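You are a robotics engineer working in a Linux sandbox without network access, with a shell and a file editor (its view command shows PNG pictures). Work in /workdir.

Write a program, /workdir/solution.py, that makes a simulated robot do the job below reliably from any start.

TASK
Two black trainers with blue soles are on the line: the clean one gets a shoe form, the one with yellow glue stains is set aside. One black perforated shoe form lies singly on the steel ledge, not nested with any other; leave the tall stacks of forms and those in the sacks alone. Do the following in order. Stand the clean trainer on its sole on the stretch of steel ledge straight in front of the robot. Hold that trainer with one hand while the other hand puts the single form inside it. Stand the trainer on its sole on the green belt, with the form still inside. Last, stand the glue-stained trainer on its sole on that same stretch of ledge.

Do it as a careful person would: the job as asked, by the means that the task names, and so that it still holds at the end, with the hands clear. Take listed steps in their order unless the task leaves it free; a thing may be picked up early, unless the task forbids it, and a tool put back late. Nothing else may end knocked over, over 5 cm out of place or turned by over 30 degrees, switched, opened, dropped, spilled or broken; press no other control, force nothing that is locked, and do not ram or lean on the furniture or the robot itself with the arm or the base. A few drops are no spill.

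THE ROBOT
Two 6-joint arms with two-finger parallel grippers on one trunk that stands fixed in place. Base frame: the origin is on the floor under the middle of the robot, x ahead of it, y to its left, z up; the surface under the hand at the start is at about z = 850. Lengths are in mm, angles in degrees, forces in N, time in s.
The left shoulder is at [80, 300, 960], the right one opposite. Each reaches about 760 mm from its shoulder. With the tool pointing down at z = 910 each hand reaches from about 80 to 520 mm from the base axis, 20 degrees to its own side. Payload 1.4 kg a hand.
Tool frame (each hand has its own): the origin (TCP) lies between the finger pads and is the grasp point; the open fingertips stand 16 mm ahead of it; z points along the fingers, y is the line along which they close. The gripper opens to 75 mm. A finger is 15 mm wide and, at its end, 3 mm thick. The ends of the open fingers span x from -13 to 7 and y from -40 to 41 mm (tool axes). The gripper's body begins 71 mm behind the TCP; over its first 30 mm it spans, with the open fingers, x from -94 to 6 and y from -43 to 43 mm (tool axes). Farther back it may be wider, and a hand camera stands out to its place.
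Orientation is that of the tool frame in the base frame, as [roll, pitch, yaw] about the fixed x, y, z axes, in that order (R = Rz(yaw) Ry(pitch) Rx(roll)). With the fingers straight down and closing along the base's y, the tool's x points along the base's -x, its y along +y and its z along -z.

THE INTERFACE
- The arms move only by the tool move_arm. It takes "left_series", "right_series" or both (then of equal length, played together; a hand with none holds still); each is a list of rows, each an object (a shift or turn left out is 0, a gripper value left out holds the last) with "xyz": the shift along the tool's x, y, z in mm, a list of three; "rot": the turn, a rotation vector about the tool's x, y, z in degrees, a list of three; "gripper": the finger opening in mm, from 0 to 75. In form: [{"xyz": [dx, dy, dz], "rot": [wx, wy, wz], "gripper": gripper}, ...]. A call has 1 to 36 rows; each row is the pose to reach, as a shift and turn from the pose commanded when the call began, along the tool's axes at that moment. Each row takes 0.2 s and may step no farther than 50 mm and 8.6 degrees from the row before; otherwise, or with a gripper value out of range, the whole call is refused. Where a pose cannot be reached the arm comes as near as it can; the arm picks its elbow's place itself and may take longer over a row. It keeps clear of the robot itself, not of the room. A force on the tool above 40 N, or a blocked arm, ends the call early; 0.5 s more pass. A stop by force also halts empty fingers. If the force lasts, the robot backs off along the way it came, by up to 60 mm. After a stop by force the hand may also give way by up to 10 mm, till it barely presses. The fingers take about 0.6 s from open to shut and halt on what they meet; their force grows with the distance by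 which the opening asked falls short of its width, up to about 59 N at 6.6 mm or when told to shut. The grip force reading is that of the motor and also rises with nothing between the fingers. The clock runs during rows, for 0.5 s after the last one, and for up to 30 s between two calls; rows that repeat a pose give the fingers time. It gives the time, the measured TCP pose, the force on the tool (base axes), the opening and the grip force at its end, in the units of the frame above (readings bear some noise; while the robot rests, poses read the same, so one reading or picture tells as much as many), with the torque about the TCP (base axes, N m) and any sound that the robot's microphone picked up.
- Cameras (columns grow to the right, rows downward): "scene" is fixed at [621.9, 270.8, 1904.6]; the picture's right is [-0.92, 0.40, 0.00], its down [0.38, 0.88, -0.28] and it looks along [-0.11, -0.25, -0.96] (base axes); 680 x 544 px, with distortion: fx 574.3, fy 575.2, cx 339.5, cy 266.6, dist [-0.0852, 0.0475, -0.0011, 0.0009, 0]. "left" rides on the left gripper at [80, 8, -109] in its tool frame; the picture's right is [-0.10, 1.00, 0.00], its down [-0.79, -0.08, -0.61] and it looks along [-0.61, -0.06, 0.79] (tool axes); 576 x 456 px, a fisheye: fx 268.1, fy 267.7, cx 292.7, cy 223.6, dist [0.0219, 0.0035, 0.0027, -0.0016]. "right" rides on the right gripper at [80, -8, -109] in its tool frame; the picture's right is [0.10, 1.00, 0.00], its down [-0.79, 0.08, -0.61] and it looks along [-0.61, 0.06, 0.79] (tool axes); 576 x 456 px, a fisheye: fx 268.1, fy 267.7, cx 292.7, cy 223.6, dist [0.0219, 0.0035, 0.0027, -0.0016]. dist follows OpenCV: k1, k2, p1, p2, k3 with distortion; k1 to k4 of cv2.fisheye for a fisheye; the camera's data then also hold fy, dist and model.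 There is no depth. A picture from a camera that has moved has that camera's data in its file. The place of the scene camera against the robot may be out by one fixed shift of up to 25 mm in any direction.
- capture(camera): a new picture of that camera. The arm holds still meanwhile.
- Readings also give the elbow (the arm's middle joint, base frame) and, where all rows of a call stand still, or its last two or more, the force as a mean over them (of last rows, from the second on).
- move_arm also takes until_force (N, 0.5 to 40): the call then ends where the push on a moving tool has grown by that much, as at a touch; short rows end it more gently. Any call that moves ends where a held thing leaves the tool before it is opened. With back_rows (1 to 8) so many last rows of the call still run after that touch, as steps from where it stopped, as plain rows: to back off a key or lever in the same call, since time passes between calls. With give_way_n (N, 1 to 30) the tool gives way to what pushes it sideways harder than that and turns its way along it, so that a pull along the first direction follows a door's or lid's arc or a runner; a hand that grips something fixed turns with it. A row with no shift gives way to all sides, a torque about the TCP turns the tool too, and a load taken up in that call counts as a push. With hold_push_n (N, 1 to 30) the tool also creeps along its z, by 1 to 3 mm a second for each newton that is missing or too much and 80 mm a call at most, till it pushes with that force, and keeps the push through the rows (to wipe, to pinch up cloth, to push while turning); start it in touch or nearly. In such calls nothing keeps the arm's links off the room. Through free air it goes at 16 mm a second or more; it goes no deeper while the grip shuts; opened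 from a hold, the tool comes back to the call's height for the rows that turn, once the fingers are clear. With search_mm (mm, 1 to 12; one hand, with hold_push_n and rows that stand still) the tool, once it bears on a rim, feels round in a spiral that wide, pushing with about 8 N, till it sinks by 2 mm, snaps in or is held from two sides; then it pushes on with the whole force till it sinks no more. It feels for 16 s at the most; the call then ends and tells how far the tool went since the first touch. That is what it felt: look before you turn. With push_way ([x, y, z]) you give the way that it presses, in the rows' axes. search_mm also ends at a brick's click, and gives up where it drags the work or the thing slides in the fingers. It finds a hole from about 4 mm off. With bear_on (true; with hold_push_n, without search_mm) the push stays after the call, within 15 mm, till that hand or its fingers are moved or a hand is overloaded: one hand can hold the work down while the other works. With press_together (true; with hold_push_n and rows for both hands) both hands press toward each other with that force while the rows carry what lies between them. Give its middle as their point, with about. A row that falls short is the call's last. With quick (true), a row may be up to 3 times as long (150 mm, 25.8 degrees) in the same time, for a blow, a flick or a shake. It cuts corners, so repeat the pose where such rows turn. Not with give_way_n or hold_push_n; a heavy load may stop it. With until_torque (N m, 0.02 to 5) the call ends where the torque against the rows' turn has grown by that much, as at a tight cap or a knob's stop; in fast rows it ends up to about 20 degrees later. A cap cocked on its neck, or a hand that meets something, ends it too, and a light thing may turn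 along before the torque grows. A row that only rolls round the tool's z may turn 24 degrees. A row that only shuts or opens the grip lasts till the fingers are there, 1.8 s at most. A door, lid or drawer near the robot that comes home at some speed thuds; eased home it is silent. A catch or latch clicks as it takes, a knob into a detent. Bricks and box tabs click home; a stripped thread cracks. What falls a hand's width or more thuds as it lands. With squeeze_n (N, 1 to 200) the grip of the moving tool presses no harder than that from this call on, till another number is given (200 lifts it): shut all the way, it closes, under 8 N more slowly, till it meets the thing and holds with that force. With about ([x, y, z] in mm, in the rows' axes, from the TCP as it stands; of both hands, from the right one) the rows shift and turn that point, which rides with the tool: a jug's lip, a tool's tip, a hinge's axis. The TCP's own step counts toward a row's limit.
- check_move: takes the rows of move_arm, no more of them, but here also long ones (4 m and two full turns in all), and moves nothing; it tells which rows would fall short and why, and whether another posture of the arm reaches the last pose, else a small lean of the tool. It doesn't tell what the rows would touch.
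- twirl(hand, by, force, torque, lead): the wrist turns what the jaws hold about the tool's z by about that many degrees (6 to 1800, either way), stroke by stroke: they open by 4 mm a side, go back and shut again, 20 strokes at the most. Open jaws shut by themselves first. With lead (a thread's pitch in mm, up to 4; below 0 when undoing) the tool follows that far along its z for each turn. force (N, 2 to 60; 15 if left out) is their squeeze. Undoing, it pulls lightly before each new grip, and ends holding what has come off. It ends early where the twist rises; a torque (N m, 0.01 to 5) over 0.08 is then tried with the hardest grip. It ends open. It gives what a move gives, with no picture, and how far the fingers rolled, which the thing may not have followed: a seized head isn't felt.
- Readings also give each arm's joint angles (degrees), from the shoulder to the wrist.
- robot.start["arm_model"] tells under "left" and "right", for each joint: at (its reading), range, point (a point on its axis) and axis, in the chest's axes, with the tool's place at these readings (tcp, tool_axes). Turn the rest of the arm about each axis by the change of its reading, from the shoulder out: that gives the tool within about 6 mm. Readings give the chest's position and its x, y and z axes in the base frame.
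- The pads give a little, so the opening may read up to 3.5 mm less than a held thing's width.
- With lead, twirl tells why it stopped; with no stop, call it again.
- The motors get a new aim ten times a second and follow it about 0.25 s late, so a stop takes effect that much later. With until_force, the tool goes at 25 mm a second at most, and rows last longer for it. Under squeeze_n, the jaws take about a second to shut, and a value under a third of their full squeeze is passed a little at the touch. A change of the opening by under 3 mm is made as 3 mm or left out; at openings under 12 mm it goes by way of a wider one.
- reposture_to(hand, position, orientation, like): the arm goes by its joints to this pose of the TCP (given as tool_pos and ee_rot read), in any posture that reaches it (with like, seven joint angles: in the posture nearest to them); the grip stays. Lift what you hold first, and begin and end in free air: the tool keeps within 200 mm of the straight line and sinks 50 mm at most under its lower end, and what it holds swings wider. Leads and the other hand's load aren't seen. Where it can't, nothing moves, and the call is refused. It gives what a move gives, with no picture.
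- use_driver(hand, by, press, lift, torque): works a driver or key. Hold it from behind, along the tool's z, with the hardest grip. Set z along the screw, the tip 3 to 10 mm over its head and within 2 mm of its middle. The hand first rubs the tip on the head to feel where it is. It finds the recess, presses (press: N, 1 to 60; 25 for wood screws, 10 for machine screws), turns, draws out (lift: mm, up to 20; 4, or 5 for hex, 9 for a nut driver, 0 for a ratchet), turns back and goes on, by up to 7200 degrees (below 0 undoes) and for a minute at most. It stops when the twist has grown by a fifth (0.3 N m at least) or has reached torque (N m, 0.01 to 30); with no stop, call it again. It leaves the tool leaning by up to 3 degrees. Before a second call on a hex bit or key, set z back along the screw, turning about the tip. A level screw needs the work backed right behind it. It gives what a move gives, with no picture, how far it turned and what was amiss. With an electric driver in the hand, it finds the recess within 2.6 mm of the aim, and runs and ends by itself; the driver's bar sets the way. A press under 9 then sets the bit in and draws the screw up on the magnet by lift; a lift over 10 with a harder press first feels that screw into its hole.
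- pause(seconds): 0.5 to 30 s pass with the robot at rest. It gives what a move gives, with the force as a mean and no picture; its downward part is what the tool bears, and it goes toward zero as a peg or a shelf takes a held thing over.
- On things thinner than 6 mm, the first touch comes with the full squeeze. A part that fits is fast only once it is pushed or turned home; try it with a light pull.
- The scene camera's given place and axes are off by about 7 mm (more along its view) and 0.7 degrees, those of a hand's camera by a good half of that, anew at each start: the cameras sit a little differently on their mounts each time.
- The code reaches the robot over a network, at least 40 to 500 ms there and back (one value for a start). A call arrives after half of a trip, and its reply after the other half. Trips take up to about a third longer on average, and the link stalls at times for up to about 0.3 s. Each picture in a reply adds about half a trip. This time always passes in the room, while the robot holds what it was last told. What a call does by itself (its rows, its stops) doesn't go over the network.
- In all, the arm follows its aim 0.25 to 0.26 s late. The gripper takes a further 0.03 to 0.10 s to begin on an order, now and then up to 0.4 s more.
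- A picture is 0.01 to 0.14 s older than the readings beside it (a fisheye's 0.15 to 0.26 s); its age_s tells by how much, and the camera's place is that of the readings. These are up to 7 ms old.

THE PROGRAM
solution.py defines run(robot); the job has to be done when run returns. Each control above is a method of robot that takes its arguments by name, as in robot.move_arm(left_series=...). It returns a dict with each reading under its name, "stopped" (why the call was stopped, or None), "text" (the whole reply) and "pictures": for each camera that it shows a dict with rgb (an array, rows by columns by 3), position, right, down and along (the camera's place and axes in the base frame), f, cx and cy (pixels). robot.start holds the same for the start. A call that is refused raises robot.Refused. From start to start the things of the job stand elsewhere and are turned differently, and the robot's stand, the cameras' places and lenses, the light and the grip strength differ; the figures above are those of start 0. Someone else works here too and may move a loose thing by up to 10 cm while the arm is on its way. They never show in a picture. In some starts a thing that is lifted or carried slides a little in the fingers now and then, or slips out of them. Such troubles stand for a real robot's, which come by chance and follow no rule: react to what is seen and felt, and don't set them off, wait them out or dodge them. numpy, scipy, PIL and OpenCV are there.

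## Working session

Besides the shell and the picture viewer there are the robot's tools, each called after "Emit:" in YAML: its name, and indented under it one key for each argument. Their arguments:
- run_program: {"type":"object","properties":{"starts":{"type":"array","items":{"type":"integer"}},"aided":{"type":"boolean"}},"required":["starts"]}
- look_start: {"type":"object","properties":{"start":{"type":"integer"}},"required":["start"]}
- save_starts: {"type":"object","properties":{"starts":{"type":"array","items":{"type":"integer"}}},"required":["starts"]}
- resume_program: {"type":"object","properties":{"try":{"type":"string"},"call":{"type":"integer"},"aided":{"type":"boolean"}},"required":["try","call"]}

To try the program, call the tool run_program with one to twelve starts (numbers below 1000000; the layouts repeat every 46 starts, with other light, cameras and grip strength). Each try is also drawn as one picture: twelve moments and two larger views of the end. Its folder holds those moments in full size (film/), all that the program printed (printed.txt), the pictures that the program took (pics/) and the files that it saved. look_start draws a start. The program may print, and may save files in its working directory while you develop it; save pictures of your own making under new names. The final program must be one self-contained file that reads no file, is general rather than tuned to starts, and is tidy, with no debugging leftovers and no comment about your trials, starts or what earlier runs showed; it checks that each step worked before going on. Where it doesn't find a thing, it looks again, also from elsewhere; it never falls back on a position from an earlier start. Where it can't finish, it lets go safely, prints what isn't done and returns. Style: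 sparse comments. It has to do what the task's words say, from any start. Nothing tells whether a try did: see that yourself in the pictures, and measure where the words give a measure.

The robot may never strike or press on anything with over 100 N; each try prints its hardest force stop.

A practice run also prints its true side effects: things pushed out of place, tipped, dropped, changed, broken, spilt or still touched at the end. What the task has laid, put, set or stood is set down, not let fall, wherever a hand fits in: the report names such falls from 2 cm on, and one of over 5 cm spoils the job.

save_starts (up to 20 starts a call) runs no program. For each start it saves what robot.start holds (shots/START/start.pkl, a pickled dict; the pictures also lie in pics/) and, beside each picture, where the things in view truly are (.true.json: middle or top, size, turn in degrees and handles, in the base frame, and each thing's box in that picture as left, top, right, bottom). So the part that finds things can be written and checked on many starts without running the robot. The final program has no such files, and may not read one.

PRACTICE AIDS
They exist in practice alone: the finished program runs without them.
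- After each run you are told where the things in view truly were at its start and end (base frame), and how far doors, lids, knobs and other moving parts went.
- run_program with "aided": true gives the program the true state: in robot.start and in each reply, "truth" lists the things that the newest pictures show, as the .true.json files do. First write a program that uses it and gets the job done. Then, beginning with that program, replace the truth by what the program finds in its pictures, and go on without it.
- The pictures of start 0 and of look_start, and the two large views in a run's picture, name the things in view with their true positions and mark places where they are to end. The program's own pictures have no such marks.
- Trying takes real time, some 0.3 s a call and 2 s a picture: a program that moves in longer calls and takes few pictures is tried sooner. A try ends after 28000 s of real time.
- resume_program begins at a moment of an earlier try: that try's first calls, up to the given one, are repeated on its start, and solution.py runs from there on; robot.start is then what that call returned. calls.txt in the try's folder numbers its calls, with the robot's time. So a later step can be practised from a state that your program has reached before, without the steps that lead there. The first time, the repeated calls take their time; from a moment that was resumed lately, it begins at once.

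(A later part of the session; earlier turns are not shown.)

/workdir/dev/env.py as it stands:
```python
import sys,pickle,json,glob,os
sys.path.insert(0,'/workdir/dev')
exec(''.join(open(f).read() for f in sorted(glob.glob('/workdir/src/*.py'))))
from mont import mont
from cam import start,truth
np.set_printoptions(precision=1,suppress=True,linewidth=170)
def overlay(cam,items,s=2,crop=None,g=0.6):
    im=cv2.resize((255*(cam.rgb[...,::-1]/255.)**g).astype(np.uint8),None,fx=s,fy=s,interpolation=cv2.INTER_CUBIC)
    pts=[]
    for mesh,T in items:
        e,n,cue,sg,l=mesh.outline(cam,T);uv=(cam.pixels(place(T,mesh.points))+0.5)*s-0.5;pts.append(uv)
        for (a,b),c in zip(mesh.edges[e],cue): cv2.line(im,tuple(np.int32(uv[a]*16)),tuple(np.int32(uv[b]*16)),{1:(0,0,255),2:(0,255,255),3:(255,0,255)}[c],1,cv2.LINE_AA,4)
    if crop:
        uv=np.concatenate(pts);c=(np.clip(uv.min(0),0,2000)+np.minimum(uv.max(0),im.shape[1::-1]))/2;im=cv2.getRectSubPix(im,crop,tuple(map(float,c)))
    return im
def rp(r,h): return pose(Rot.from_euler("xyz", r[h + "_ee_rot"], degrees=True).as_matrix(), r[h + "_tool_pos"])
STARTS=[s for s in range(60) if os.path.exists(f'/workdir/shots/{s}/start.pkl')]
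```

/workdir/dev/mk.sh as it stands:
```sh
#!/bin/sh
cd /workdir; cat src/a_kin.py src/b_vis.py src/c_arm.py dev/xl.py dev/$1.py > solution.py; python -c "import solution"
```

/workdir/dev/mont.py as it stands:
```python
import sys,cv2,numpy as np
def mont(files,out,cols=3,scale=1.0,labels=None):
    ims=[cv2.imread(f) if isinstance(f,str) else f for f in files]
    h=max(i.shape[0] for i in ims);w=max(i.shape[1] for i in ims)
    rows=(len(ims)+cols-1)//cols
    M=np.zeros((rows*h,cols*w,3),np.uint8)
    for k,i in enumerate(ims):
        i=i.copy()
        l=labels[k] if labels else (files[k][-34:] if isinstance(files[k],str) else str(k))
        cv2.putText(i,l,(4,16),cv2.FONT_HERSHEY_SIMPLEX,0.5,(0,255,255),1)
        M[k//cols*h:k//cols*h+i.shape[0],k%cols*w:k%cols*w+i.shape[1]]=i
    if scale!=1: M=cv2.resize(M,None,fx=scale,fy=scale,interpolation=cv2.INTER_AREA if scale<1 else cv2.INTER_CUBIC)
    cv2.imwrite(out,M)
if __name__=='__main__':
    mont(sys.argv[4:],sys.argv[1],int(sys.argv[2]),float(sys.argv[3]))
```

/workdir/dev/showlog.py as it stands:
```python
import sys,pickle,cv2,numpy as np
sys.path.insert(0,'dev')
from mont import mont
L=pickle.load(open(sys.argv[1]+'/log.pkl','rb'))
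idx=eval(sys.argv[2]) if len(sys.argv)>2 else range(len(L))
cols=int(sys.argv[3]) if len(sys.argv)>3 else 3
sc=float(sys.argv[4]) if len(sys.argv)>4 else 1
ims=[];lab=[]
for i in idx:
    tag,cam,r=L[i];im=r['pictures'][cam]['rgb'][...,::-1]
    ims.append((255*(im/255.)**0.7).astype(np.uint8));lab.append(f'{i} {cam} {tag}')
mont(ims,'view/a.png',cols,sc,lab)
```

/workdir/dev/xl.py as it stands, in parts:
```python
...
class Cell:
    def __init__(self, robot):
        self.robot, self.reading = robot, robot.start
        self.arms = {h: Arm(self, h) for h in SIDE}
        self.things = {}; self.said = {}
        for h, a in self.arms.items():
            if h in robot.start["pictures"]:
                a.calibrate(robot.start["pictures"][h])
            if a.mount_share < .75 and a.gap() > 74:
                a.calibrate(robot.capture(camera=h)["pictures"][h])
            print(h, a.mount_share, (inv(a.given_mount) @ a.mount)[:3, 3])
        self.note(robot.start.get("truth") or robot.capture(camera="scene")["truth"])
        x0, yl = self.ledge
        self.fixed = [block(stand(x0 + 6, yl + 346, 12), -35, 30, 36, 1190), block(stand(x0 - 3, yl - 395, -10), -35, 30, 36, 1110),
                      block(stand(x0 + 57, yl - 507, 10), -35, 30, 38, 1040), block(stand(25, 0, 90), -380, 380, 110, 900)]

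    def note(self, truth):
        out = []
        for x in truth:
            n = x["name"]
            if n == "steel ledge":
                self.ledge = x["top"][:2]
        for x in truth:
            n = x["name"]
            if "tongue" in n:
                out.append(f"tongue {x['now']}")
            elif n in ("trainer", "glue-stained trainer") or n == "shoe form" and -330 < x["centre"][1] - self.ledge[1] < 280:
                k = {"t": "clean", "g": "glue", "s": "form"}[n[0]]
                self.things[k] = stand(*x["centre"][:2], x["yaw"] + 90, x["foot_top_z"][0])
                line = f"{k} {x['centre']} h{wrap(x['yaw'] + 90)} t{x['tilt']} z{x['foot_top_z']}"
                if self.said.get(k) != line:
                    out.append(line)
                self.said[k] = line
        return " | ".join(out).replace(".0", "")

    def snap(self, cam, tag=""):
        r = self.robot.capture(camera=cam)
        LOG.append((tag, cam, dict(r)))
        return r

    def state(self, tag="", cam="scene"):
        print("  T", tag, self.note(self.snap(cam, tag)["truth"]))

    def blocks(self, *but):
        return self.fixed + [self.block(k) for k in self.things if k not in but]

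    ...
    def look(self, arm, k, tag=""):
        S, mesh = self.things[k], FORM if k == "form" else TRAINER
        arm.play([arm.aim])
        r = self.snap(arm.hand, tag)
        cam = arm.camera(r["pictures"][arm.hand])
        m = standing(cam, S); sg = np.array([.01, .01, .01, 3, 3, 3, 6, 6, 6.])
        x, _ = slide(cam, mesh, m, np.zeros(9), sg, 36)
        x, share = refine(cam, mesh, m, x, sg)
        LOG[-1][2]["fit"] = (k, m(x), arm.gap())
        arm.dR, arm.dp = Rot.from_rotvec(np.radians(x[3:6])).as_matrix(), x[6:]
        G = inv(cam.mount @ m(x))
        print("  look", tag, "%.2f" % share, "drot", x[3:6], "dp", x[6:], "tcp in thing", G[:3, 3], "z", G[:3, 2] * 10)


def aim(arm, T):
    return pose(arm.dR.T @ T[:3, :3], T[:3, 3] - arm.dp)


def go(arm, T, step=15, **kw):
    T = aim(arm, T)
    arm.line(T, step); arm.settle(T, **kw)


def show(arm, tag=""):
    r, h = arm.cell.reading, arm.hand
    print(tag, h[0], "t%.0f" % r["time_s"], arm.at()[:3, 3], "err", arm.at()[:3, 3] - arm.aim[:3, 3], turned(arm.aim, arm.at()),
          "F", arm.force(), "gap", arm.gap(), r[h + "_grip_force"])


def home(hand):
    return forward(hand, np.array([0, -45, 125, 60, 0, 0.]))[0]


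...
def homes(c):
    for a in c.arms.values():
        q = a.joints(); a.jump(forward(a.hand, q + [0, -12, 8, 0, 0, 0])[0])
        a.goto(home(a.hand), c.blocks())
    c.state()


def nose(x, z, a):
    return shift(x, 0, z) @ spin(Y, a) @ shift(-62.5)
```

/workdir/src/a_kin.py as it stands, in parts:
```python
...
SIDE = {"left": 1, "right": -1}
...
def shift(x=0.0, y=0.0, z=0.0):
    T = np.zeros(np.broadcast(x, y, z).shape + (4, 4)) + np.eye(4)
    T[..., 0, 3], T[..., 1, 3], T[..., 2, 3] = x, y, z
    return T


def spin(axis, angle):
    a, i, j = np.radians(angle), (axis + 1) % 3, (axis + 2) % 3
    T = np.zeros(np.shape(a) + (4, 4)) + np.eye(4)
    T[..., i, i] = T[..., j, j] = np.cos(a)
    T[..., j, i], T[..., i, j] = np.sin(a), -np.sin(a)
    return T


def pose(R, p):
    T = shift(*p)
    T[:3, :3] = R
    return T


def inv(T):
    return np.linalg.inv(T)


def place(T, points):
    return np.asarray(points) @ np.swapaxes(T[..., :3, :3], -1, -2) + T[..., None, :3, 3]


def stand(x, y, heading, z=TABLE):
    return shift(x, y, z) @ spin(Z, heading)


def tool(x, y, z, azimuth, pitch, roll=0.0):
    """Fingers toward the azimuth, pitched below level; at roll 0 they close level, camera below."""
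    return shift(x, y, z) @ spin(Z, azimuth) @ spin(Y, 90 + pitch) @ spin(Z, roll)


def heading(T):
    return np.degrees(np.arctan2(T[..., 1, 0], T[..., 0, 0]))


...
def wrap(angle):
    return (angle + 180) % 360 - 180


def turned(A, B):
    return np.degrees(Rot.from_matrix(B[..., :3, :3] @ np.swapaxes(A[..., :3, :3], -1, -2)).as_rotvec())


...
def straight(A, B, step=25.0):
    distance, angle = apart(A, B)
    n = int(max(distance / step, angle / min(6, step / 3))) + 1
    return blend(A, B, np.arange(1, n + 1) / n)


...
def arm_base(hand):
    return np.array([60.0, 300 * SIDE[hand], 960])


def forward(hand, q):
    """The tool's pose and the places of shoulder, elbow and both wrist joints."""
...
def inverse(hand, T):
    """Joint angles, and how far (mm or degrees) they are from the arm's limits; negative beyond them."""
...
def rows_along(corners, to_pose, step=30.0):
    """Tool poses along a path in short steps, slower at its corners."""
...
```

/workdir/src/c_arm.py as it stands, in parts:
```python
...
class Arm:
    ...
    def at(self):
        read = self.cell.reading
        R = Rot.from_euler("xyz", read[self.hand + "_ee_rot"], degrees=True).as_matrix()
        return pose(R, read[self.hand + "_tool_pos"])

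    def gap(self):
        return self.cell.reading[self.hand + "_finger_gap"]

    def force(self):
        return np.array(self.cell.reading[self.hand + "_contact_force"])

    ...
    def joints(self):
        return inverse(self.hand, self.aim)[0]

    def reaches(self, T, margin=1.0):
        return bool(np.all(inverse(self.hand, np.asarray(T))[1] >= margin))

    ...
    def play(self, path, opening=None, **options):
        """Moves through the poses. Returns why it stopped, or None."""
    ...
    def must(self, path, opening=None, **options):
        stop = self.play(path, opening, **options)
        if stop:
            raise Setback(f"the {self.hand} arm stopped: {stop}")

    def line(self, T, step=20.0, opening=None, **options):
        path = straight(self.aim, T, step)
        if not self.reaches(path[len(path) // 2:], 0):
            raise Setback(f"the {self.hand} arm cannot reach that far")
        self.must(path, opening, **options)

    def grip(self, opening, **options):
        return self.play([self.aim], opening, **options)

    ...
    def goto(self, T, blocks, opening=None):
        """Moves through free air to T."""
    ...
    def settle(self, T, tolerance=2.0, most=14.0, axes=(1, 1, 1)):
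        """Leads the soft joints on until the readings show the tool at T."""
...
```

Emit:
run_program:
  starts: [23,1]
  aided: true

```text
start 23: the program ran to its end; ended at 30 s after 25 calls; force stops 0; side effects: form is still touched; picture: runs/015_start23/film.png
truly, at the start (base frame, mm): trainer middle [663.0, 142.0, 904.0], turned -74.0 degrees; steel ledge top [430.0, 0.0, 850.0], turned -90.0 degrees; shoe form middle [472.0, -63.0, 869.0], turned 26.0 degrees; green belt top [840.0, 150.0, 848.0], turned -90.0 degrees; glue-stained trainer middle [649.0, -132.0, 903.0], turned 150.0 degrees; shoe form middle [427.0, -395.0, 877.0], turned -100.0 degrees; shoe form middle [427.0, -395.0, 869.0], turned -100.0 degrees; shoe form middle [427.0, -395.0, 884.0], turned -100.0 degrees; shoe form middle [427.0, -395.0, 892.0], turned -100.0 degrees; shoe form middle [427.0, -395.0, 899.0], turned -100.0 degrees; shoe form middle [427.0, -395.0, 906.0], turned -100.0 degrees; shoe form middle [427.0, -395.0, 914.0], turned -100.0 degrees; shoe form middle [427.0, -395.0, 921.0], turned -100.0 degrees; shoe form middle [436.0, 346.0, 884.0], turned -78.0 degrees; shoe form middle [436.0, 346.0, 892.0], turned -78.0 degrees; shoe form middle [436.0, 346.0, 877.0], turned -78.0 degrees
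truly, at the end (base frame, mm): trainer middle [663.0, 142.0, 904.0], turned -74.0 degrees; steel ledge top [430.0, 0.0, 850.0], turned -90.0 degrees; shoe form middle [470.0, -62.0, 913.0], turned 26.0 degrees; green belt top [840.0, 150.0, 848.0], turned -90.0 degrees; glue-stained trainer middle [649.0, -132.0, 903.0], turned 150.0 degrees; lacing dial middle [625.0, -175.0, 929.0], turned to 0.0 degrees (shut 0.0, open 180.0); shoe tongue middle [648.0, -136.0, 915.0], turned to -21.4 degrees (shut -62.0, open 60.0); shoe form middle [435.0, 346.0, 1047.0], turned -77.0 degrees; shoe form middle [435.0, 346.0, 1040.0], turned -77.0 degrees; shoe form middle [435.0, 346.0, 1055.0], turned -77.0 degrees; shoe form middle [435.0, 346.0, 1033.0], turned -77.0 degrees; shoe form middle [435.0, 346.0, 1062.0], turned -77.0 degrees; shoe form middle [435.0, 346.0, 1025.0], turned -77.0 degrees; shoe form middle [435.0, 346.0, 1070.0], turned -77.0 degrees; shoe form middle [435.0, 346.0, 1018.0], turned -77.0 degrees; shoe form middle [435.0, 346.0, 1077.0], turned -77.0 degrees
truly, parts that move: lacing dial turns from 0 (shut) to 180 (open) degrees: 0 at the start, 0 to 0 on the way, 0 at the end; shoe tongue turns from -62 (shut) to 60 (open) degrees: -21.4 at the start, -21.4 to -21.4 on the way, -21.4 at the end
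left 0.8524410104543233 [-1.2  3.4 -8.1]
right 0.9046034024781855 [ 1.9  2.3 -2.2]
  T  
  T  tongue -21.4
  look f over 1.00 drot [-2.1  1.6  1. ] dp [-0.3 -5.3  0.3] tcp in thing [-19.9   2.5  75.7] z [  0.6   0.3 -10. ]
  look f near 0.99 drot [-0.2  3.3  1.2] dp [ 1.  -6.8 -1.2] tcp in thing [-14.9  -1.6  31.8] z [ 1.2  0.2 -9.9]
down r t25 [476.9 -69.9 869. ] err [ 0.  -1.7  5.8] [0.2 0.3 0.2] F [8.1 2.8 5.4] gap 75.0 0.0
  look f down 0.98 drot [-0.2  3.1  1. ] dp [ 1.  -7.6 -0.3] tcp in thing [-15.1   1.3  18.7] z [  0.9   0.  -10. ]
shut r t29 [476.7 -69.9 868.7] err [-0.2 -1.7  5.5] [0.4 0.2 0.2] F [-2.5 -2.8  2.2] gap 67.9 10.5
  T  form [471, -63, 869] h115 t0 z[850, 889] | tongue -21.4
lift r t30 [475.6 -68.7 911.7] err [-1.3 -0.5 -1.5] [0.2 0.5 0.3] F [-9.8 -3.9 -2.2] gap 67.9 11.0
  T lift form [470, -62, 913] h116 t0 z[893, 932] | tongue -21.4
Traceback (most recent call last):
  File "solution.py", line 759, in run
    experiment(Cell(robot))
    ~~~~~~~~~~^^^^^^^^^^^^^
  File "solution.py", line 800, in experiment
    R.line(shift(z=100) @ R.aim); c.state("lift")
    ~~~~~~^^^^^^^^^^^^^^^^^^^^^^
  File "solution.py", line 604, in line
    raise Setback(f"the {self.hand} arm cannot reach that far")
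<run_path>.Setback: the right arm cannot reach that far

real s 34

start 1: the program ran to its end; ended at 70 s after 56 calls; force stops 0; side effects: none; picture: runs/015_start1/film.png
truly, at the start (base frame, mm): trainer middle [771.0, -31.0, 903.0], turned -93.0 degrees; steel ledge top [430.0, -50.0, 850.0], turned -90.0 degrees; shoe form middle [414.0, -43.0, 869.0], turned -63.0 degrees; green belt top [840.0, 100.0, 848.0], turned -90.0 degrees; glue-stained trainer middle [693.0, -241.0, 903.0], turned -56.0 degrees; shoe form middle [436.0, 296.0, 884.0], turned -78.0 degrees; shoe form middle [436.0, 296.0, 892.0], turned -78.0 degrees; shoe form middle [436.0, 296.0, 877.0], turned -78.0 degrees; shoe form middle [436.0, 296.0, 899.0], turned -78.0 degrees; shoe form middle [436.0, 296.0, 869.0], turned -78.0 degrees; shoe form middle [436.0, 296.0, 906.0], turned -78.0 degrees; shoe form middle [436.0, 296.0, 914.0], turned -78.0 degrees; shoe form middle [436.0, 296.0, 921.0], turned -78.0 degrees; shoe form middle [436.0, 296.0, 929.0], turned -78.0 degrees; shoe form middle [436.0, 296.0, 936.0], turned -78.0 degrees; shoe form middle [436.0, 296.0, 944.0], turned -78.0 degrees
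truly, at the end (base frame, mm): trainer middle [771.0, -31.0, 903.0], turned -93.0 degrees; steel ledge top [430.0, -50.0, 850.0], turned -90.0 degrees; shoe form middle [699.0, -245.0, 925.0], turned -61.0 degrees; green belt top [840.0, 100.0, 848.0], turned -90.0 degrees; glue-stained trainer middle [731.0, -225.0, 903.0], turned -58.0 degrees; shoe tongue middle [742.0, -217.0, 902.0], turned to -61.6 degrees (shut -62.0, open 60.0); lacing dial middle [773.0, -199.0, 929.0], turned to 0.0 degrees (shut 0.0, open 180.0); shoe form middle [435.0, 296.0, 1033.0], turned -77.0 degrees; shoe form middle [435.0, 296.0, 1040.0], turned -77.0 degrees; shoe form middle [435.0, 296.0, 1025.0], turned -77.0 degrees; shoe form middle [435.0, 296.0, 1047.0], turned -77.0 degrees; shoe form middle [435.0, 296.0, 1018.0], turned -77.0 degrees; shoe form middle [435.0, 296.0, 1055.0], turned -77.0 degrees; shoe form middle [435.0, 296.0, 1010.0], turned -77.0 degrees; shoe form middle [435.0, 296.0, 1062.0], turned -77.0 degrees; shoe form middle [435.0, 296.0, 1003.0], turned -77.0 degrees
truly, parts that move: shoe tongue turns from -62 (shut) to 60 (open) degrees: -30 at the start, -62 to -26.6 on the way, -61.6 at the end; lacing dial turns from 0 (shut) to 180 (open) degrees: 0 at the start, 0 to 0 on the way, 0 at the end
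over 0.84 drot [-1.7 -0.2 -1.9] dp [ 2.5  1.6 -4.1] tcp in thing [-125.5    0.9   48.8] z [ 9.7 -0.4 -2.5]
  look f near 0.80 drot [-1.6 -0.6 -1.9] dp [ 1.7  2.8 -5.3] tcp in thing [-98.2   2.2  33.4] z [ 9.7 -0.  -2.4]
at r t31 [358.1 -71.9 892.8] err [-1.2 -0.7 -1.8] [ 0.1  0.3 -0.2] F [-0.5  2.5 -6.8] gap 28.4 0.1
  T  
  look f at 0.87 drot [-1.2  0.5 -2.6] dp [-5.4 -3.  -2.4] tcp in thing [-69.4  -0.9  40.4] z [ 9.7 -0.1 -2.6]
shut r t36 [359.5 -70.4 899.9] err [0.2 0.8 5.3] [ 0.9 -0.8 -0.2] F [-0.1  0.  -0.1] gap 9.2 35.7
  T  form [417, -41, 875] h26 t6 z[849, 902]
lift r t38 [357.7 -73.1 940.6] err [-1.6 -1.9 -4. ] [-0.6  0.3 -0. ] F [ 0.3 -1.  -5.7] gap 8.1 29.0
  T lift form [413, -46, 908] h25 t13 z[875, 941]
  T lift form [413, -45, 1005] h25 t14 z[971, 1038]
(array([   0. ,   50.6,   13.8,   85.5,   18.7, -118.9]), np.float64(-13.194178324800077))
over r t48 [ 618.5 -278.8 1090.9] err [-1.1  3.6  3.9] [ 0.1 -0.2 -0.8] F [-0.5  1.1 -0.9] gap 7.8 28.8
  T over form [640, -264, 1026] h31 t55 z[962, 1089]
  look over 0.72 drot [-0.1  1.2  0.1] dp [-0.2 -0.9  0.9] tcp in thing [-84.3   9.4 243.4] z [ 5.6  0.  -8.3]
(-35, 70, 55) None
step r t52 [ 631.2 -280.2 1027.7] err [ 0.1  4.8 -8. ] [ 0.1  1.2 -0.8] F [8.1 0.2 3. ] gap 7.8 27.9
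  T (-35, 70, 55) form [652, -265, 962] h31 t55 z[898, 1026] | tongue -30
(-32, 42, 55) None
step r t54 [ 632.4 -280.7 1012.1] err [ 0.   3.9 -7.4] [ 0.1  1.3 -0.9] F [ 7.3 -0.4  2. ] gap 7.8 28.2
  T (-32, 42, 55) form [653, -266, 946] h30 t55 z[882, 1010] | tongue -26.7
(-20, 30, 50) None
step r t57 [ 633.3 -283.   995. ] err [-0.4 -0.2 -7.9] [-0.3  1.4 -0.2] F [10.8  0.   2.3] gap 7.8 27.7
  T (-20, 30, 50) form [658, -265, 930] h31 t51 z[868, 993] | tongue -43.8
(0, 27, 44) None
step r t59 [ 637.5 -275.6  990.3] err [-3.2 -1.2 -4.2] [-0.7  1.3 -0.4] F [ 5.2 -1.1  4.8] gap 7.6 26.2
  T (0, 27, 44) form [666, -259, 929] h31 t47 z[868, 990] | tongue -62
(20, 27, 40) None
step r t62 [ 647.5 -272.1  986.4] err [-6.2 -5.7  0.4] [-0.7  1.5 -0.9] F [-3.1 -0.8  2.6] gap 7.3 45.2
  T (20, 27, 40) form [679, -255, 927] h30 t44 z[868, 986] | glue [709, -235, 903] h33 t0 z[848, 959] | tongue -61.6
(42, 27, 35) None
step r t64 [ 664.1 -263.8  982.6] err [-3.3 -9.   7.7] [-0.5  0.7 -1.2] F [-3.6 -1.9  2.5] gap 7.0 44.4
  T (42, 27, 35) form [699, -245, 925] h29 t41 z[868, 982] | glue [731, -225, 903] h32 t0 z[848, 959] | tongue -61.7
  T open form [699, -245, 925] h29 t41 z[868, 983] | tongue -61.7
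  T back tongue -61.6
real s 96
```

```bash
cd /workdir; python - <<'E'
import pickle
L=pickle.load(open('runs/015_start1/log.pkl','rb'))
for i,(t,c,r) in enumerate(L): print(i,t,c,end='; ')
E
python dev/showlog.py runs/015_start1 "[i for i,l in enumerate(L) if l[1]=='right'][2:11]" 3 0.8
```

```text
0  scene; 1  scene; 2 f over right; 3 f near right; 4  scene; 5 f at right; 6  scene; 7 lift right; 8 lift scene; 9 over scene; 10 over right; 11 (-35, 70, 55) scene; 12 (-35, 70, 55) right; 13 (-32, 42, 55) scene; 14 (-32, 42, 55) right; 15 (-20, 30, 50) scene; 16 (-20, 30, 50) right; 17 (0, 27, 44) scene; 18 (0, 27, 44) right; 19 (20, 27, 40) scene; 20 (20, 27, 40) right; 21 (42, 27, 35) scene; 22 (42, 27, 35) right; 23 open scene; 24 back scene; 25 back right; 
```

View /workdir/view/a.png

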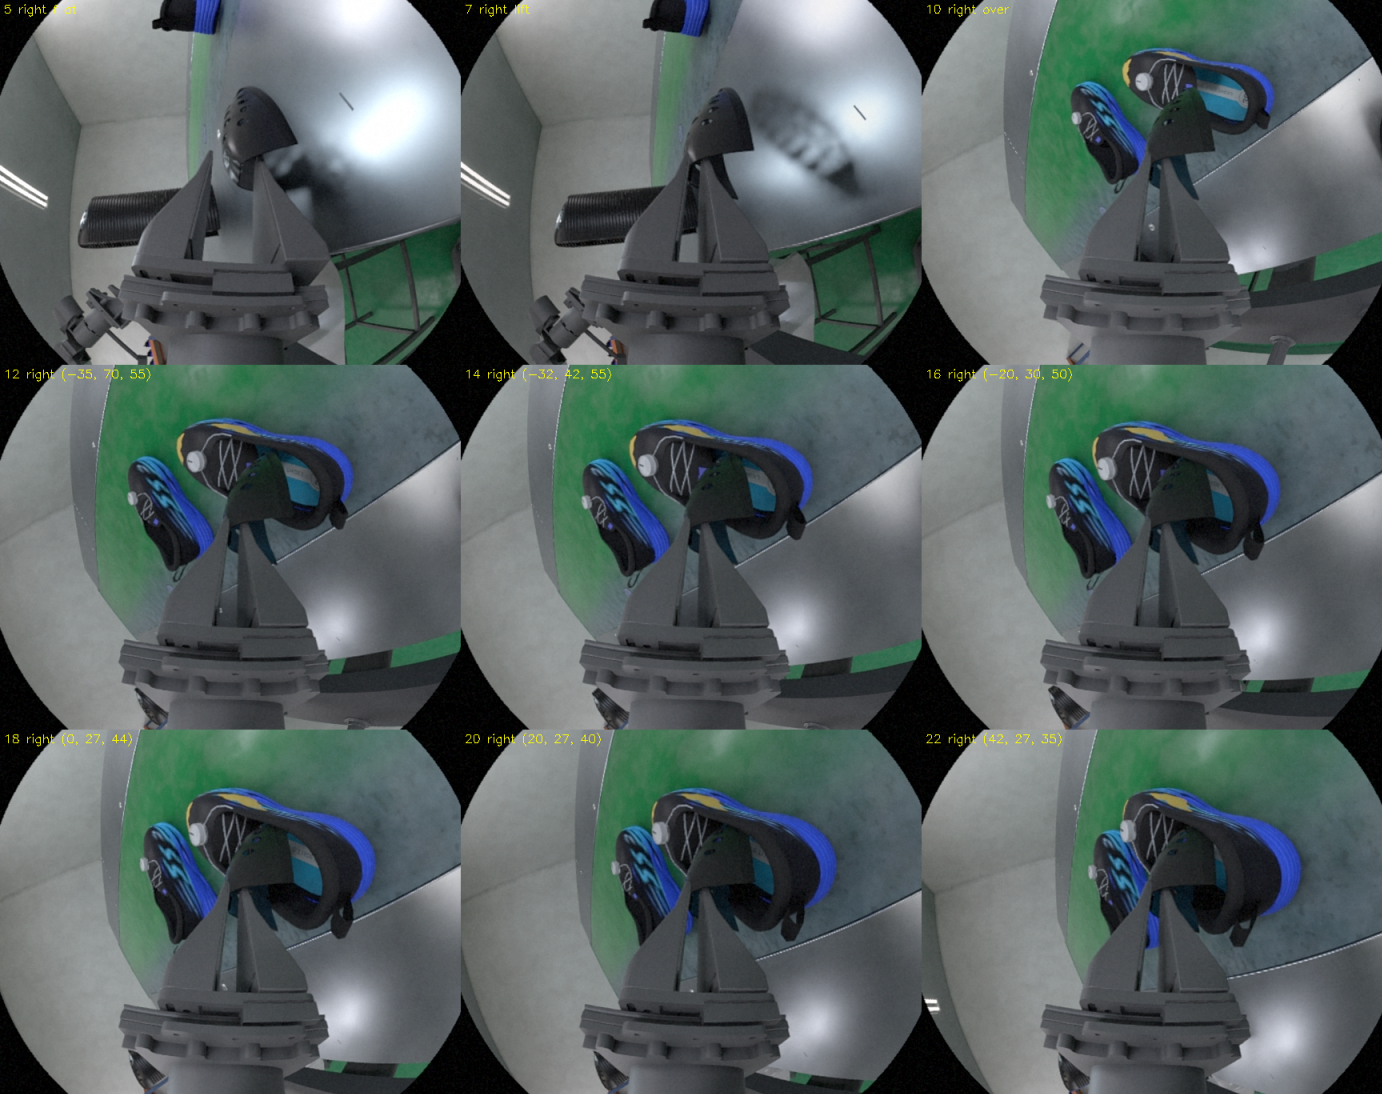

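```bash
cd /workdir; python - <<'E'
import pickle,cv2,numpy as np,sys
sys.path.insert(0,'dev')
from mont import mont
L=pickle.load(open('runs/015_start1/log.pkl','rb'))
ims=[]
def g(im): return (255*(im/255.)**0.55).astype(np.uint8)
for i,c,s in ((25,(300,130),(240,200)),(10,(330,110),(240,200)),(14,(330,110),(240,200))):
    t,cam,r=L[i];im=r['pictures'][cam]['rgb'][...,::-1]
    ims.append(cv2.resize(g(cv2.getRectSubPix(np.ascontiguousarray(im),s,c)),None,fx=2.6,fy=2.6,interpolation=cv2.INTER_CUBIC))
t,cam,r=L[24];im=r['pictures'][cam]['rgb'][...,::-1]
b=[x for x in r['truth'] if x['name'].startswith('glue')][0]; print(b)
bx=b['box'] if 'box' in b else None
print(r['truth'])
E
ls runs/015_start1 runs/015_start1/film
```

```text
{'name': 'glue-stained trainer', 'centre': [731.0, -225.0, 903.0], 'size': [96.0, 261.0, 111.0], 'yaw': -58.0, 'tilt': 0, 'foot_top_z': [848.0, 959.0]}
[{'name': 'trainer', 'centre': [771.0, -31.0, 903.0], 'size': [96.0, 261.0, 111.0], 'yaw': -93.0, 'tilt': 0, 'foot_top_z': [848.0, 959.0]}, {'name': 'steel ledge', 'top': [430.0, -50.0, 850.0], 'size': [580.0, 250.0], 'yaw': -90.0}, {'name': 'shoe form', 'centre': [699.0, -245.0, 925.0], 'size': [69.0, 125.0, 39.0], 'yaw': -61.0, 'tilt': 41, 'foot_top_z': [868.0, 983.0]}, {'name': 'green belt', 'top': [840.0, 100.0, 848.0], 'size': [2400.0, 540.0], 'yaw': -90.0}, {'name': 'glue-stained trainer', 'centre': [731.0, -225.0, 903.0], 'size': [96.0, 261.0, 111.0], 'yaw': -58.0, 'tilt': 0, 'foot_top_z': [848.0, 959.0]}, {'name': 'shoe tongue', 'centre': [742.0, -217.0, 902.0], 'handles': [[729.0, -226.0, 882.0]], 'moves': 'turns', 'axis': [-0.53, 0.85, 0.0], 'pivot': [753.0, -211.0, 922.0], 'now': -61.6, 'shut_open': [-62.0, 60.0]}, {'name': 'lacing dial', 'centre': [773.0, -199.0, 929.0], 'handles': [[773.0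, -199.0, 929.0]], 'moves': 'turns', 'axis': [-0.13, -0.08, -0.99], 'pivot': [772.0, -200.0, 925.0], 'now': 0.0, 'shut_open': [0.0, 180.0]}, {'name': 'shoe form', 'centre': [435.0, 296.0, 1033.0], 'size': [69.0, 125.0, 39.0], 'yaw': -77.0, 'tilt': 0, 'foot_top_z': [1013.0, 1052.0]}, {'name': 'shoe form', 'centre': [435.0, 296.0, 1040.0], 'size': [69.0, 125.0, 39.0], 'yaw': -77.0, 'tilt': 0, 'foot_top_z': [1020.0, 1060.0]}, {'name': 'shoe form', 'centre': [435.0, 296.0, 1025.0], 'size': [69.0, 125.0, 39.0], 'yaw': -77.0, 'tilt': 0, 'foot_top_z': [1005.0, 1045.0]}, {'name': 'shoe form', 'centre': [435.0, 296.0, 1047.0], 'size': [69.0, 125.0, 39.0], 'yaw': -77.0, 'tilt': 0, 'foot_top_z': [1028.0, 1067.0]}, {'name': 'shoe form', 'centre': [435.0, 296.0, 1018.0], 'size': [69.0, 125.0, 39.0], 'yaw': -77.0, 'tilt': 0, 'foot_top_z': [998.0, 1038.0]}, {'name': 'shoe form', 'centre': [435.0, 296.0, 1055.0], 'size': [69.0, 125.0, 39.0], 'yaw': -77.0, 'tilt': 0, 'foot_top_z': [1035.0, 1075.0]}, {'name': 'shoe form', 'centre': [435.0, 296.0, 1010.0], 'size': [69.0, 125.0, 39.0], 'yaw': -77.0, 'tilt': 0, 'foot_top_z': [990.0, 1030.0]}, {'name': 'shoe form', 'centre': [435.0, 296.0, 1062.0], 'size': [69.0, 125.0, 39.0], 'yaw': -77.0, 'tilt': 0, 'foot_top_z': [1042.0, 1082.0]}, {'name': 'shoe form', 'centre': [435.0, 296.0, 1003.0], 'size': [69.0, 125.0, 39.0], 'yaw': -77.0, 'tilt': 0, 'foot_top_z': [983.0, 1023.0]}]
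runs/015_start1:
calls.txt
film
film.png
log.pkl
pics
printed.txt
solution.py

runs/015_start1/film:
00_0s.png
01_11s.png
02_18s.png
03_24s.png
04_31s.png
05_41s.png
06_48s.png
07_55s.png
08_60s.png
09_62s.png
10_67s.png
11_70s.png
```

```bash
cd /workdir; python - <<'E'
import pickle,cv2,numpy as np,sys
sys.path.insert(0,'dev')
from mont import mont
L=pickle.load(open('runs/015_start1/log.pkl','rb'))
ims=[]
def g(im): return (255*(im/255.)**0.55).astype(np.uint8)
for i,c,s in ((25,(300,130),(240,200)),(10,(330,110),(240,200))):
    t,cam,r=L[i];im=r['pictures'][cam]['rgb'][...,::-1]
    ims.append(cv2.resize(g(cv2.getRectSubPix(np.ascontiguousarray(im),s,c)),None,fx=2.8,fy=2.8,interpolation=cv2.INTER_CUBIC))
mont(ims,'view/a.png',2,1,['a','b'])
E
```

```text
(no output)
```

View /workdir/view/a.png

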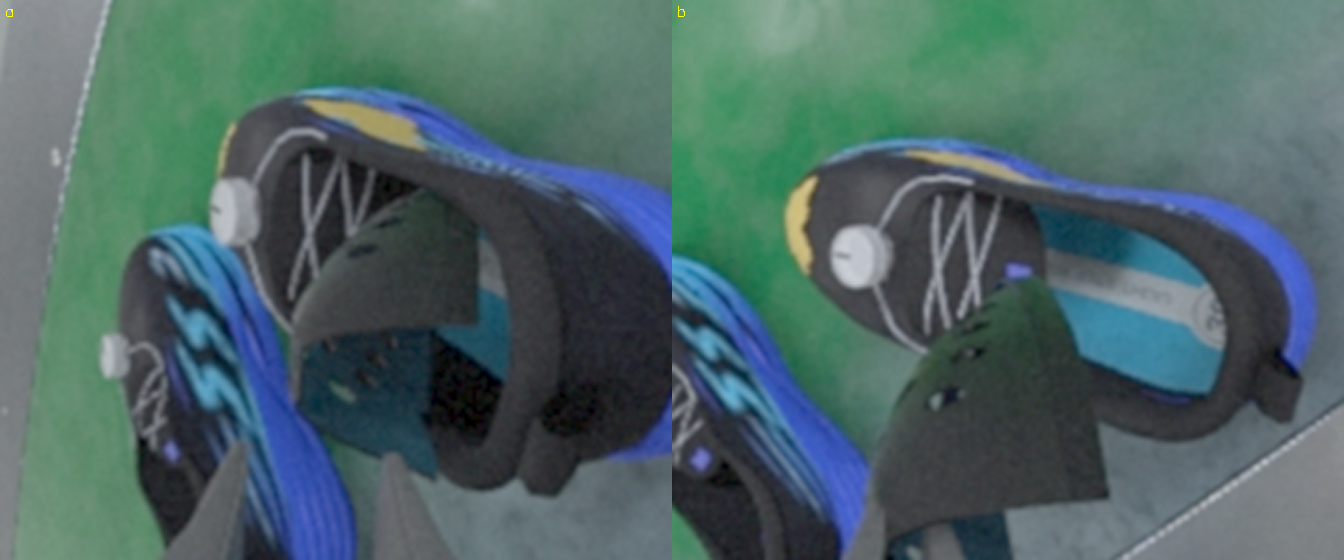

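```bash
cd /workdir
cat > dev/t_far.py <<'E'
exec(open('/workdir/dev/env.py').read())
def things(s):
    t=json.load(open(f'/workdir/shots/{s}/pics/000_scene.true.json'))['things'];o={}
    led=[x for x in t if x['name']=='steel ledge'][0]['top']
    for x in t:
        n=x['name']
        if n in ("trainer", "glue-stained trainer") or n == "shoe form" and -330 < x["centre"][1] - led[1] < 280:
            o[{"t": "clean", "g": "glue", "s": "form"}[n[0]]]=stand(*x["centre"][:2], x["yaw"] + 90, x["foot_top_z"][0])
    return o,led
if __name__=='__main__':
  for s in [s for s in STARTS if s<46]:
    o,led=things(s);line=f'{s:2d} yl{led[1]:5.0f} '
    for k in('clean','glue'):
        S=o[k];best=None
        for h in SIDE:
            b=arm_base(h);d=np.hypot(*(S[:2,3]-b[:2]))
            if best is None or d<best[0]: best=(d,h,b)
        d,h,b=best;az=np.degrees(np.arctan2(S[1,3]-b[1],S[0,3]-b[0]))
        dist=lambda x:np.hypot(*(place(S,[(x,0,0)])[0,:2]-b[:2]))
        sl=max(min(inverse(hh,shift(z=dz)@S@tool(-55,y,62,a+ob,p))[1] for dz in(0,35)) for hh in SIDE for y in(-37,37) for a in(0,180) for p in(42,50,60,70,80) for ob in (-15,0,15))
        line+=f'| {k} {h[0]} d{d:4.0f} rel{wrap(heading(S)-az):5.0f} tab{dist(-125):4.0f} dial{dist(49):4.0f} {"S" if sl>2 else "-"} '
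    F=o['form'];line+=f'| form {F[0,3]:.0f},{F[1,3]:.0f} h{heading(F):.0f}'
    for h in SIDE:
        line+=' '+h[0]+''.join('+' if max(min(inverse(h,shift(z=dz)@F@tool(-15,0,0,a,p)@shift(z=-16))[1] for dz in(0,45)) for p in ps)>2 else '-' for a,ps in((0,(65,70,75)),(180,(90,100,110)),(0,(45,55,65,80,90)),(180,(45,55,65,80,90))))
    print(line)
E
python dev/t_far.py
```

```text
 0 yl   50 | clean l d 750 rel -151 tab 862 dial 708 - | glue r d 770 rel -113 tab 827 dial 752 - | form 478,0 h-33 l+-+- r+++-
 1 yl  -50 | clean r d 760 rel  -24 tab 648 dial 805 - | glue r d 636 rel   29 tab 529 dial 679 S | form 414,-43 h27 l++++ r+-+-
 2 yl  -50 | clean l d 774 rel -106 tab 819 dial 762 - | glue r d 663 rel  122 tab 737 dial 638 - | form 370,-28 h45 l++++ r+-+-
 3 yl  -50 | clean l d 750 rel  148 tab 858 dial 709 - | glue r d 727 rel  144 tab 831 dial 688 - | form 445,-25 h71 l---+ r+-+-
 4 yl   50 | clean l d 735 rel   85 tab 733 dial 741 - | glue r d 681 rel  -77 tab 664 dial 694 - | form 398,48 h-150 l-+++ r---+
 5 yl  -50 | clean l d 708 rel -137 tab 804 dial 673 - | glue r d 642 rel -130 tab 728 dial 611 - | form 461,-55 h178 l---+ r---+
 6 yl  -50 | clean l d 694 rel  146 tab 800 dial 654 - | glue r d 596 rel  -70 tab 565 dial 614 S | form 399,-84 h-130 l---- r-+-+
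 7 yl -100 | clean l d 707 rel  -17 tab 588 dial 754 S | glue r d 715 rel   98 tab 743 dial 709 - | form 455,-68 h29 l---- r+-+-
 8 yl  -50 | clean l d 695 rel   43 tab 610 dial 732 S | glue r d 654 rel   88 tab 661 dial 658 - | form 398,7 h125 l---+ r++++
 9 yl  -50 | clean r d 771 rel  140 tab 871 dial 734 - | glue r d 745 rel  159 tab 863 dial 699 - | form 483,83 h100 l---+ r--+-
10 yl  -50 | clean l d 714 rel  -97 tab 740 dial 709 - | glue r d 697 rel  -18 tab 580 dial 744 S | form 423,-21 h-5 l+-+- r+-+-
11 yl  -50 | clean l d 770 rel  150 tab 880 dial 728 - | glue r d 726 rel   41 tab 636 dial 763 - | form 447,59 h-75 l+-+- r---+
12 yl   50 | clean l d 692 rel  -60 tab 638 dial 717 - | glue r d 643 rel -152 tab 756 dial 600 - | form 499,126 h129 l---+ r----
13 yl   50 | clean l d 653 rel  139 tab 752 dial 617 - | glue r d 667 rel  149 tab 776 dial 625 - | form 450,11 h68 l--++ r+-+-
14 yl  250 | clean l d 771 rel -134 tab 862 dial 738 - | glue r d 723 rel   39 tab 630 dial 762 - | form 484,163 h-130 l++++ r---+
15 yl  150 | clean l d 767 rel  -83 tab 762 dial 774 - | glue r d 772 rel -172 tab 896 dial 724 - | form 476,169 h-149 l-+-+ r---+
16 yl   50 | clean l d 759 rel -178 tab 884 dial 710 - | glue r d 765 rel -143 tab 868 dial 727 - | form 375,84 h175 l-+-+ r---+
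17 yl   50 | clean l d 697 rel   40 tab 606 dial 735 S | glue r d 711 rel   90 tab 721 dial 712 - | form 505,-12 h91 l---+ r+++-
18 yl   50 | clean l d 773 rel  155 tab 888 dial 729 - | glue r d 694 rel -150 tab 804 dial 652 - | form 390,3 h59 l++++ r+-+-
19 yl    0 | clean l d 657 rel -101 tab 691 dial 649 - | glue r d 668 rel   -9 tab 545 dial 716 S | form 472,100 h-26 l+-+- r----
20 yl  -50 | clean l d 651 rel   33 tab 551 dial 693 S | glue r d 706 rel   -0 tab 581 dial 755 - | form 464,-101 h90 l---+ r++++
22 yl   50 | clean l d 773 rel  164 tab 893 dial 726 - | glue r d 747 rel -123 tab 821 dial 722 - | form 432,12 h50 l++++ r+-+-
23 yl    0 | clean l d 623 rel   31 tab 520 dial 666 S | glue r d 612 rel -136 tab 708 dial 578 S | form 472,-63 h116 l---+ r++++
24 yl  -50 | clean r d 721 rel  126 tab 800 dial 693 - | glue r d 750 rel -156 tab 866 dial 706 - | form 417,-29 h-147 l--++ r---+
25 yl -100 | clean l d 740 rel  -39 tab 648 dial 779 - | glue r d 772 rel  -10 tab 650 dial 821 - | form 397,-48 h61 l--++ r+-+-
26 yl  -50 | clean l d 700 rel -102 tab 736 dial 691 - | glue r d 707 rel  -97 tab 733 dial 702 - | form 465,144 h180 l---+ r----
27 yl   50 | clean l d 671 rel  -80 tab 660 dial 682 - | glue r d 650 rel  -17 tab 532 dial 697 S | form 482,219 h-178 l---+ r----
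28 yl    0 | clean l d 734 rel  -23 tab 621 dial 780 - | glue r d 765 rel    0 tab 640 dial 814 - | form 532,89 h-24 l+-+- r----
29 yl   50 | clean l d 727 rel  122 tab 800 dial 702 - | glue r d 699 rel -122 tab 773 dial 675 - | form 438,144 h35 l++++ r--+-
30 yl    0 | clean l d 753 rel   47 tab 674 dial 787 - | glue r d 742 rel -120 tab 811 dial 719 - | form 480,151 h-124 l++++ r---+
31 yl  -50 | clean l d 653 rel -171 tab 777 dial 605 - | glue r d 727 rel -137 tab 823 dial 692 - | form 406,-106 h-171 l---+ r-+-+
32 yl  150 | clean l d 768 rel   20 tab 651 dial 814 - | glue r d 759 rel  135 tab 853 dial 725 - | form 504,339 h-178 l---+ r----
33 yl    0 | clean l d 733 rel   80 tab 722 dial 743 - | glue r d 683 rel -118 tab 749 dial 661 - | form 508,91 h96 l---+ r----
34 yl  150 | clean l d 770 rel    4 tab 645 dial 818 - | glue r d 754 rel  -45 tab 672 dial 789 - | form 483,124 h-99 l++++ r---+
35 yl -100 | clean l d 728 rel   20 tab 612 dial 774 - | glue r d 703 rel   99 tab 733 dial 697 - | form 416,-4 h61 l-+++ r+-+-
36 yl    0 | clean l d 682 rel  166 tab 803 dial 634 - | glue r d 649 rel -165 tab 770 dial 602 - | form 458,57 h-98 l++++ r---+
37 yl  150 | clean l d 741 rel -176 tab 866 dial 692 - | glue r d 760 rel  -84 tab 757 dial 767 - | form 377,289 h-68 l++++ r----
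38 yl  -50 | clean l d 640 rel  127 tab 723 dial 611 - | glue r d 611 rel   92 tab 627 dial 611 - | form 463,-62 h-95 l+-+- r---+
39 yl  -50 | clean l d 732 rel   97 tab 757 dial 728 - | glue r d 754 rel  162 tab 874 dial 708 - | form 419,69 h1 l+-+- r+-+-
40 yl  -50 | clean l d 740 rel -161 tab 859 dial 694 - | glue r d 773 rel   -4 tab 648 dial 822 - | form 512,116 h115 l---+ r----
41 yl  -50 | clean l d 721 rel -178 tab 846 dial 672 - | glue r d 645 rel  -43 tab 560 dial 681 S | form 490,102 h-174 l---+ r---+
42 yl  -50 | clean r d 744 rel  150 tab 854 dial 702 - | glue r d 634 rel   -4 tab 510 dial 683 S | form 384,-12 h52 l++++ r+-+-
43 yl  -50 | clean l d 714 rel    3 tab 590 dial 763 - | glue r d 780 rel  -14 tab 659 dial 828 - | form 457,69 h118 l---+ r----
44 yl  150 | clean l d 760 rel  175 tab 885 dial 712 - | glue l d 741 rel  -34 tab 642 dial 782 - | form 410,285 h-64 l++++ r----
45 yl  150 | clean l d 646 rel -121 tab 718 dial 622 - | glue r d 684 rel  -26 tab 575 dial 729 S | form 461,210 h-101 l++++ r----
```

```bash
cd /workdir
python - <<'E'
s=open('/workdir/dev/xl.py').read()
s=s.replace('''            if "tongue" in n:
                out.append(f"tongue {x['now']}")
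''','''            if "tongue" in n or "dial" in n:
                key = (n, x["centre"][1] > self.things["glue"][1, 3] + 130 if "glue" in self.things else 0)
                if self.said.get(key) != x["now"]:
                    out.append(f"{n[-4:]} {x['now']}")
                self.said[key] = x["now"]
''')
s=s.replace('''"tcp in thing", G[:3, 3], "z", G[:3, 2] * 10)''','''"tcp", G[:3, 3])''')
s=s.replace('''            print(h, a.mount_share, (inv(a.given_mount) @ a.mount)[:3, 3])\n''','')
s=s.replace('''print(tag, h[0], "t%.0f" % r["time_s"], arm.at()[:3, 3], "err", arm.at()[:3, 3] - arm.aim[:3, 3], turned(arm.aim, arm.at()),
          "F", arm.force(), "gap", arm.gap(), r[h + "_grip_force"])''','''print(tag, h[0], "err", np.round(arm.at()[:3, 3] - arm.aim[:3, 3]), "F", np.round(arm.force()), "gap", arm.gap(), r[h + "_grip_force"])''')
open('/workdir/dev/xl.py','w').write(s)
E
cat > dev/x8.py <<'E'


def radial(arm, p):
    b = arm_base(arm.hand)
    return np.degrees(np.arctan2(p[1] - b[1], p[0] - b[0]))


def drag(c, arm, k, kind, turn=0):
    S = c.things[k]
    p = {"dial": (48.8, 0, 84), "tab": (-124, 0, 103), "toe": (92, 0, 36)}[kind]
    az = radial(arm, place(S, [p])[0]) - heading(S)
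    if kind == "tab" and abs(wrap(az)) < 50:
        az = 0
    if kind == "toe":
        options = [tool(*p, 180, 18, r) for r in (90, -90)]
    else:
        options = [tool(*p, az, pitch) @ shift(z=-back) for pitch, back in ((20, 2), (15, 4), (12, 6), (10, 8), (8, 9))]
    G = next((G for G in options if inverse(arm.hand, S @ G)[1] > 6), options[-1])
    print("DRAG", k, kind, "az", round(wrap(az)), "slack", inverse(arm.hand, S @ G)[1].round(1), G[:3, 2] * 10)
    opening = {"dial": 50, "tab": 44, "toe": 75}[kind]
    up = 0 if kind == "toe" else 15
    arm.goto(shift(z=15 + up) @ S @ G @ shift(z=-85), c.blocks(), opening); c.state(); S = c.things[k]
    c.look(arm, k, "pre")
    level = lambda d: shift(*(-d * (S @ G)[:3, 2] * [1, 1, 0]))
    go(arm, shift(z=up) @ level(50 if kind == "toe" else 30) @ S @ G, most=25); c.look(arm, k, "near")
    T = aim(arm, S @ G)
    T = shift(*(T[:3, 3] - arm.at()[:3, 3])) @ pose(T[:3, :3], arm.aim[:3, 3])
    for _ in range(20):
        if arm.reaches(T, 0.3):
            break
        T = level(1.5) @ T
    arm.line(shift(z=up * .6) @ T, 8); arm.line(T, 8); arm.settle(aim(arm, S @ G), most=25); show(arm, "at"); c.state(); c.look(arm, k, "at")
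    arm.grip(0, squeeze_n=25); arm.grip(0); show(arm, "shut"); c.state(); c.snap(arm.hand, "shut")
    print(arm.play(straight(arm.aim, shift(z=10) @ level(40) @ arm.aim, 8))); show(arm, "pulled"); c.state()
    P = shift(*(arm.aim @ shift(z=4))[:3, 3])
    print(arm.play(straight(arm.aim, level(60) @ P @ spin(Z, turn) @ inv(P) @ arm.aim, 10))); show(arm, "pulled"); c.state(); c.snap(arm.hand, "pulled")
    if kind == "toe":
        arm.grip(0, squeeze_n=200); c.state()
        print(arm.play(straight(arm.aim, shift(z=60) @ arm.aim, 10))); show(arm, "lift"); c.state(); c.snap(arm.hand, "lift")
        print(arm.play(straight(arm.aim, shift(z=-60) @ arm.aim, 10)))
    arm.line(shift(z=-10) @ arm.aim); arm.grip(opening, squeeze_n=200); arm.line(shift(z=up + 10) @ level(70) @ arm.aim); c.state("off")
    arm.goto(home(arm.hand), c.blocks())


def insert(c, R, H, steps, opening):
    S = c.things["glue"]
    T = S @ nose(-38, 105, 52) @ H
    print(inverse("right", T))
    R.line(shift(z=40) @ R.aim)
    q0, q1 = R.joints(), inverse("right", T)[0]
    R.must(rows_along([q0, (q0 + q1) / 2 - [0, 16, -6, 0, 0, 0], q1], lambda q: forward("right", q)[0], 22)); R.settle(T); c.state("over")
    c.look(R, "glue", "over")
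    for s in steps:
        T = aim(R, S @ nose(*s) @ H)
        R.line(shift(*(T[:3, 3] - R.at()[:3, 3]) * .5) @ pose(T[:3, :3], (R.aim[:3, 3] + T[:3, 3]) / 2), 8); R.settle(T, most=10)
        show(R, str(s)); c.state(); c.snap("right", str(s))
    R.grip(opening, squeeze_n=200); c.state("open")
    R.line(R.aim @ shift(z=-50)); c.state("back"); c.snap("right", "back")


def experiment(c):
    L, R = c.arms["left"], c.arms["right"]
    homes(c)
    key = tuple(c.things["glue"][:2, 3].astype(int))
    if key == (649, -132):
        H = tool(-20, 0, 0, 180, 100) @ shift(z=-16)
        R.goto(shift(z=50) @ c.things["form"] @ H, c.blocks(), 75); c.state()
        F = c.things["form"]; c.look(R, "form", "f over")
        go(R, shift(z=14) @ F @ H); c.look(R, "form", "f near")
        go(R, shift(z=3) @ F @ H, axes=(1, 1, 0)); R.line(shift(z=-7) @ R.aim); c.look(R, "form", "f down")
        R.grip(0, squeeze_n=30); R.grip(0); show(R, "shut"); c.state()
        insert(c, R, H, [(-38, 55, 50), (-28, 35, 46), (-12, 33, 43), (-2, 60, 40), (10, 66, 40), (22, 32, 42)], 75)
    elif key == (693, -241):
        drag(c, R, "clean", "tab")
        S = c.things["glue"]; G = lambda x, z: S @ tool(x, 0, z, 0, 44) @ shift(z=-16)
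        R.goto(G(-50, 135), c.blocks(), 0); c.look(R, "glue", "tongue")
        go(R, G(-40, 60)); c.look(R, "glue", "tongue")
        for x, z in ((-32, 42), (-14, 44), (-14, 65), (-10, 85), (2, 108), (-30, 125)):
            go(R, G(x, z), 8); show(R, f"{x} {z}"); c.state()
        c.snap("right", "tongue up")
        H = tool(-60, 1, 36, 0, 14, -90)
        R.line(G(-60, 150)); R.goto(c.things["form"] @ H @ shift(z=-70), c.blocks(), 28); c.state()
        F = c.things["form"]; c.look(R, "form", "f over")
        go(R, F @ shift(-35) @ H); c.look(R, "form", "f near")
        go(R, F @ shift(-25) @ H); go(R, F @ H, 8)
        R.grip(0, squeeze_n=30); R.grip(0); show(R, "shut"); c.state()
        insert(c, R, tool(-61, 1, 37, 0, 0, -90), [(-30, 45, 50), (-5, 30, 44), (20, 28, 40), (42, 28, 35), (55, 28, 30)], 25)
    elif key == (713, -185):
        drag(c, L, "clean", "dial", -25); drag(c, R, "glue", "dial", 40)
    elif key == (806, -101):
        drag(c, L, "clean", "tab", 30); drag(c, R, "glue", "dial")
    else:
        drag(c, L, "clean", "toe"); drag(c, R, "glue", "dial")
E
sh dev/mk.sh x8
```

```text
(no output)
```

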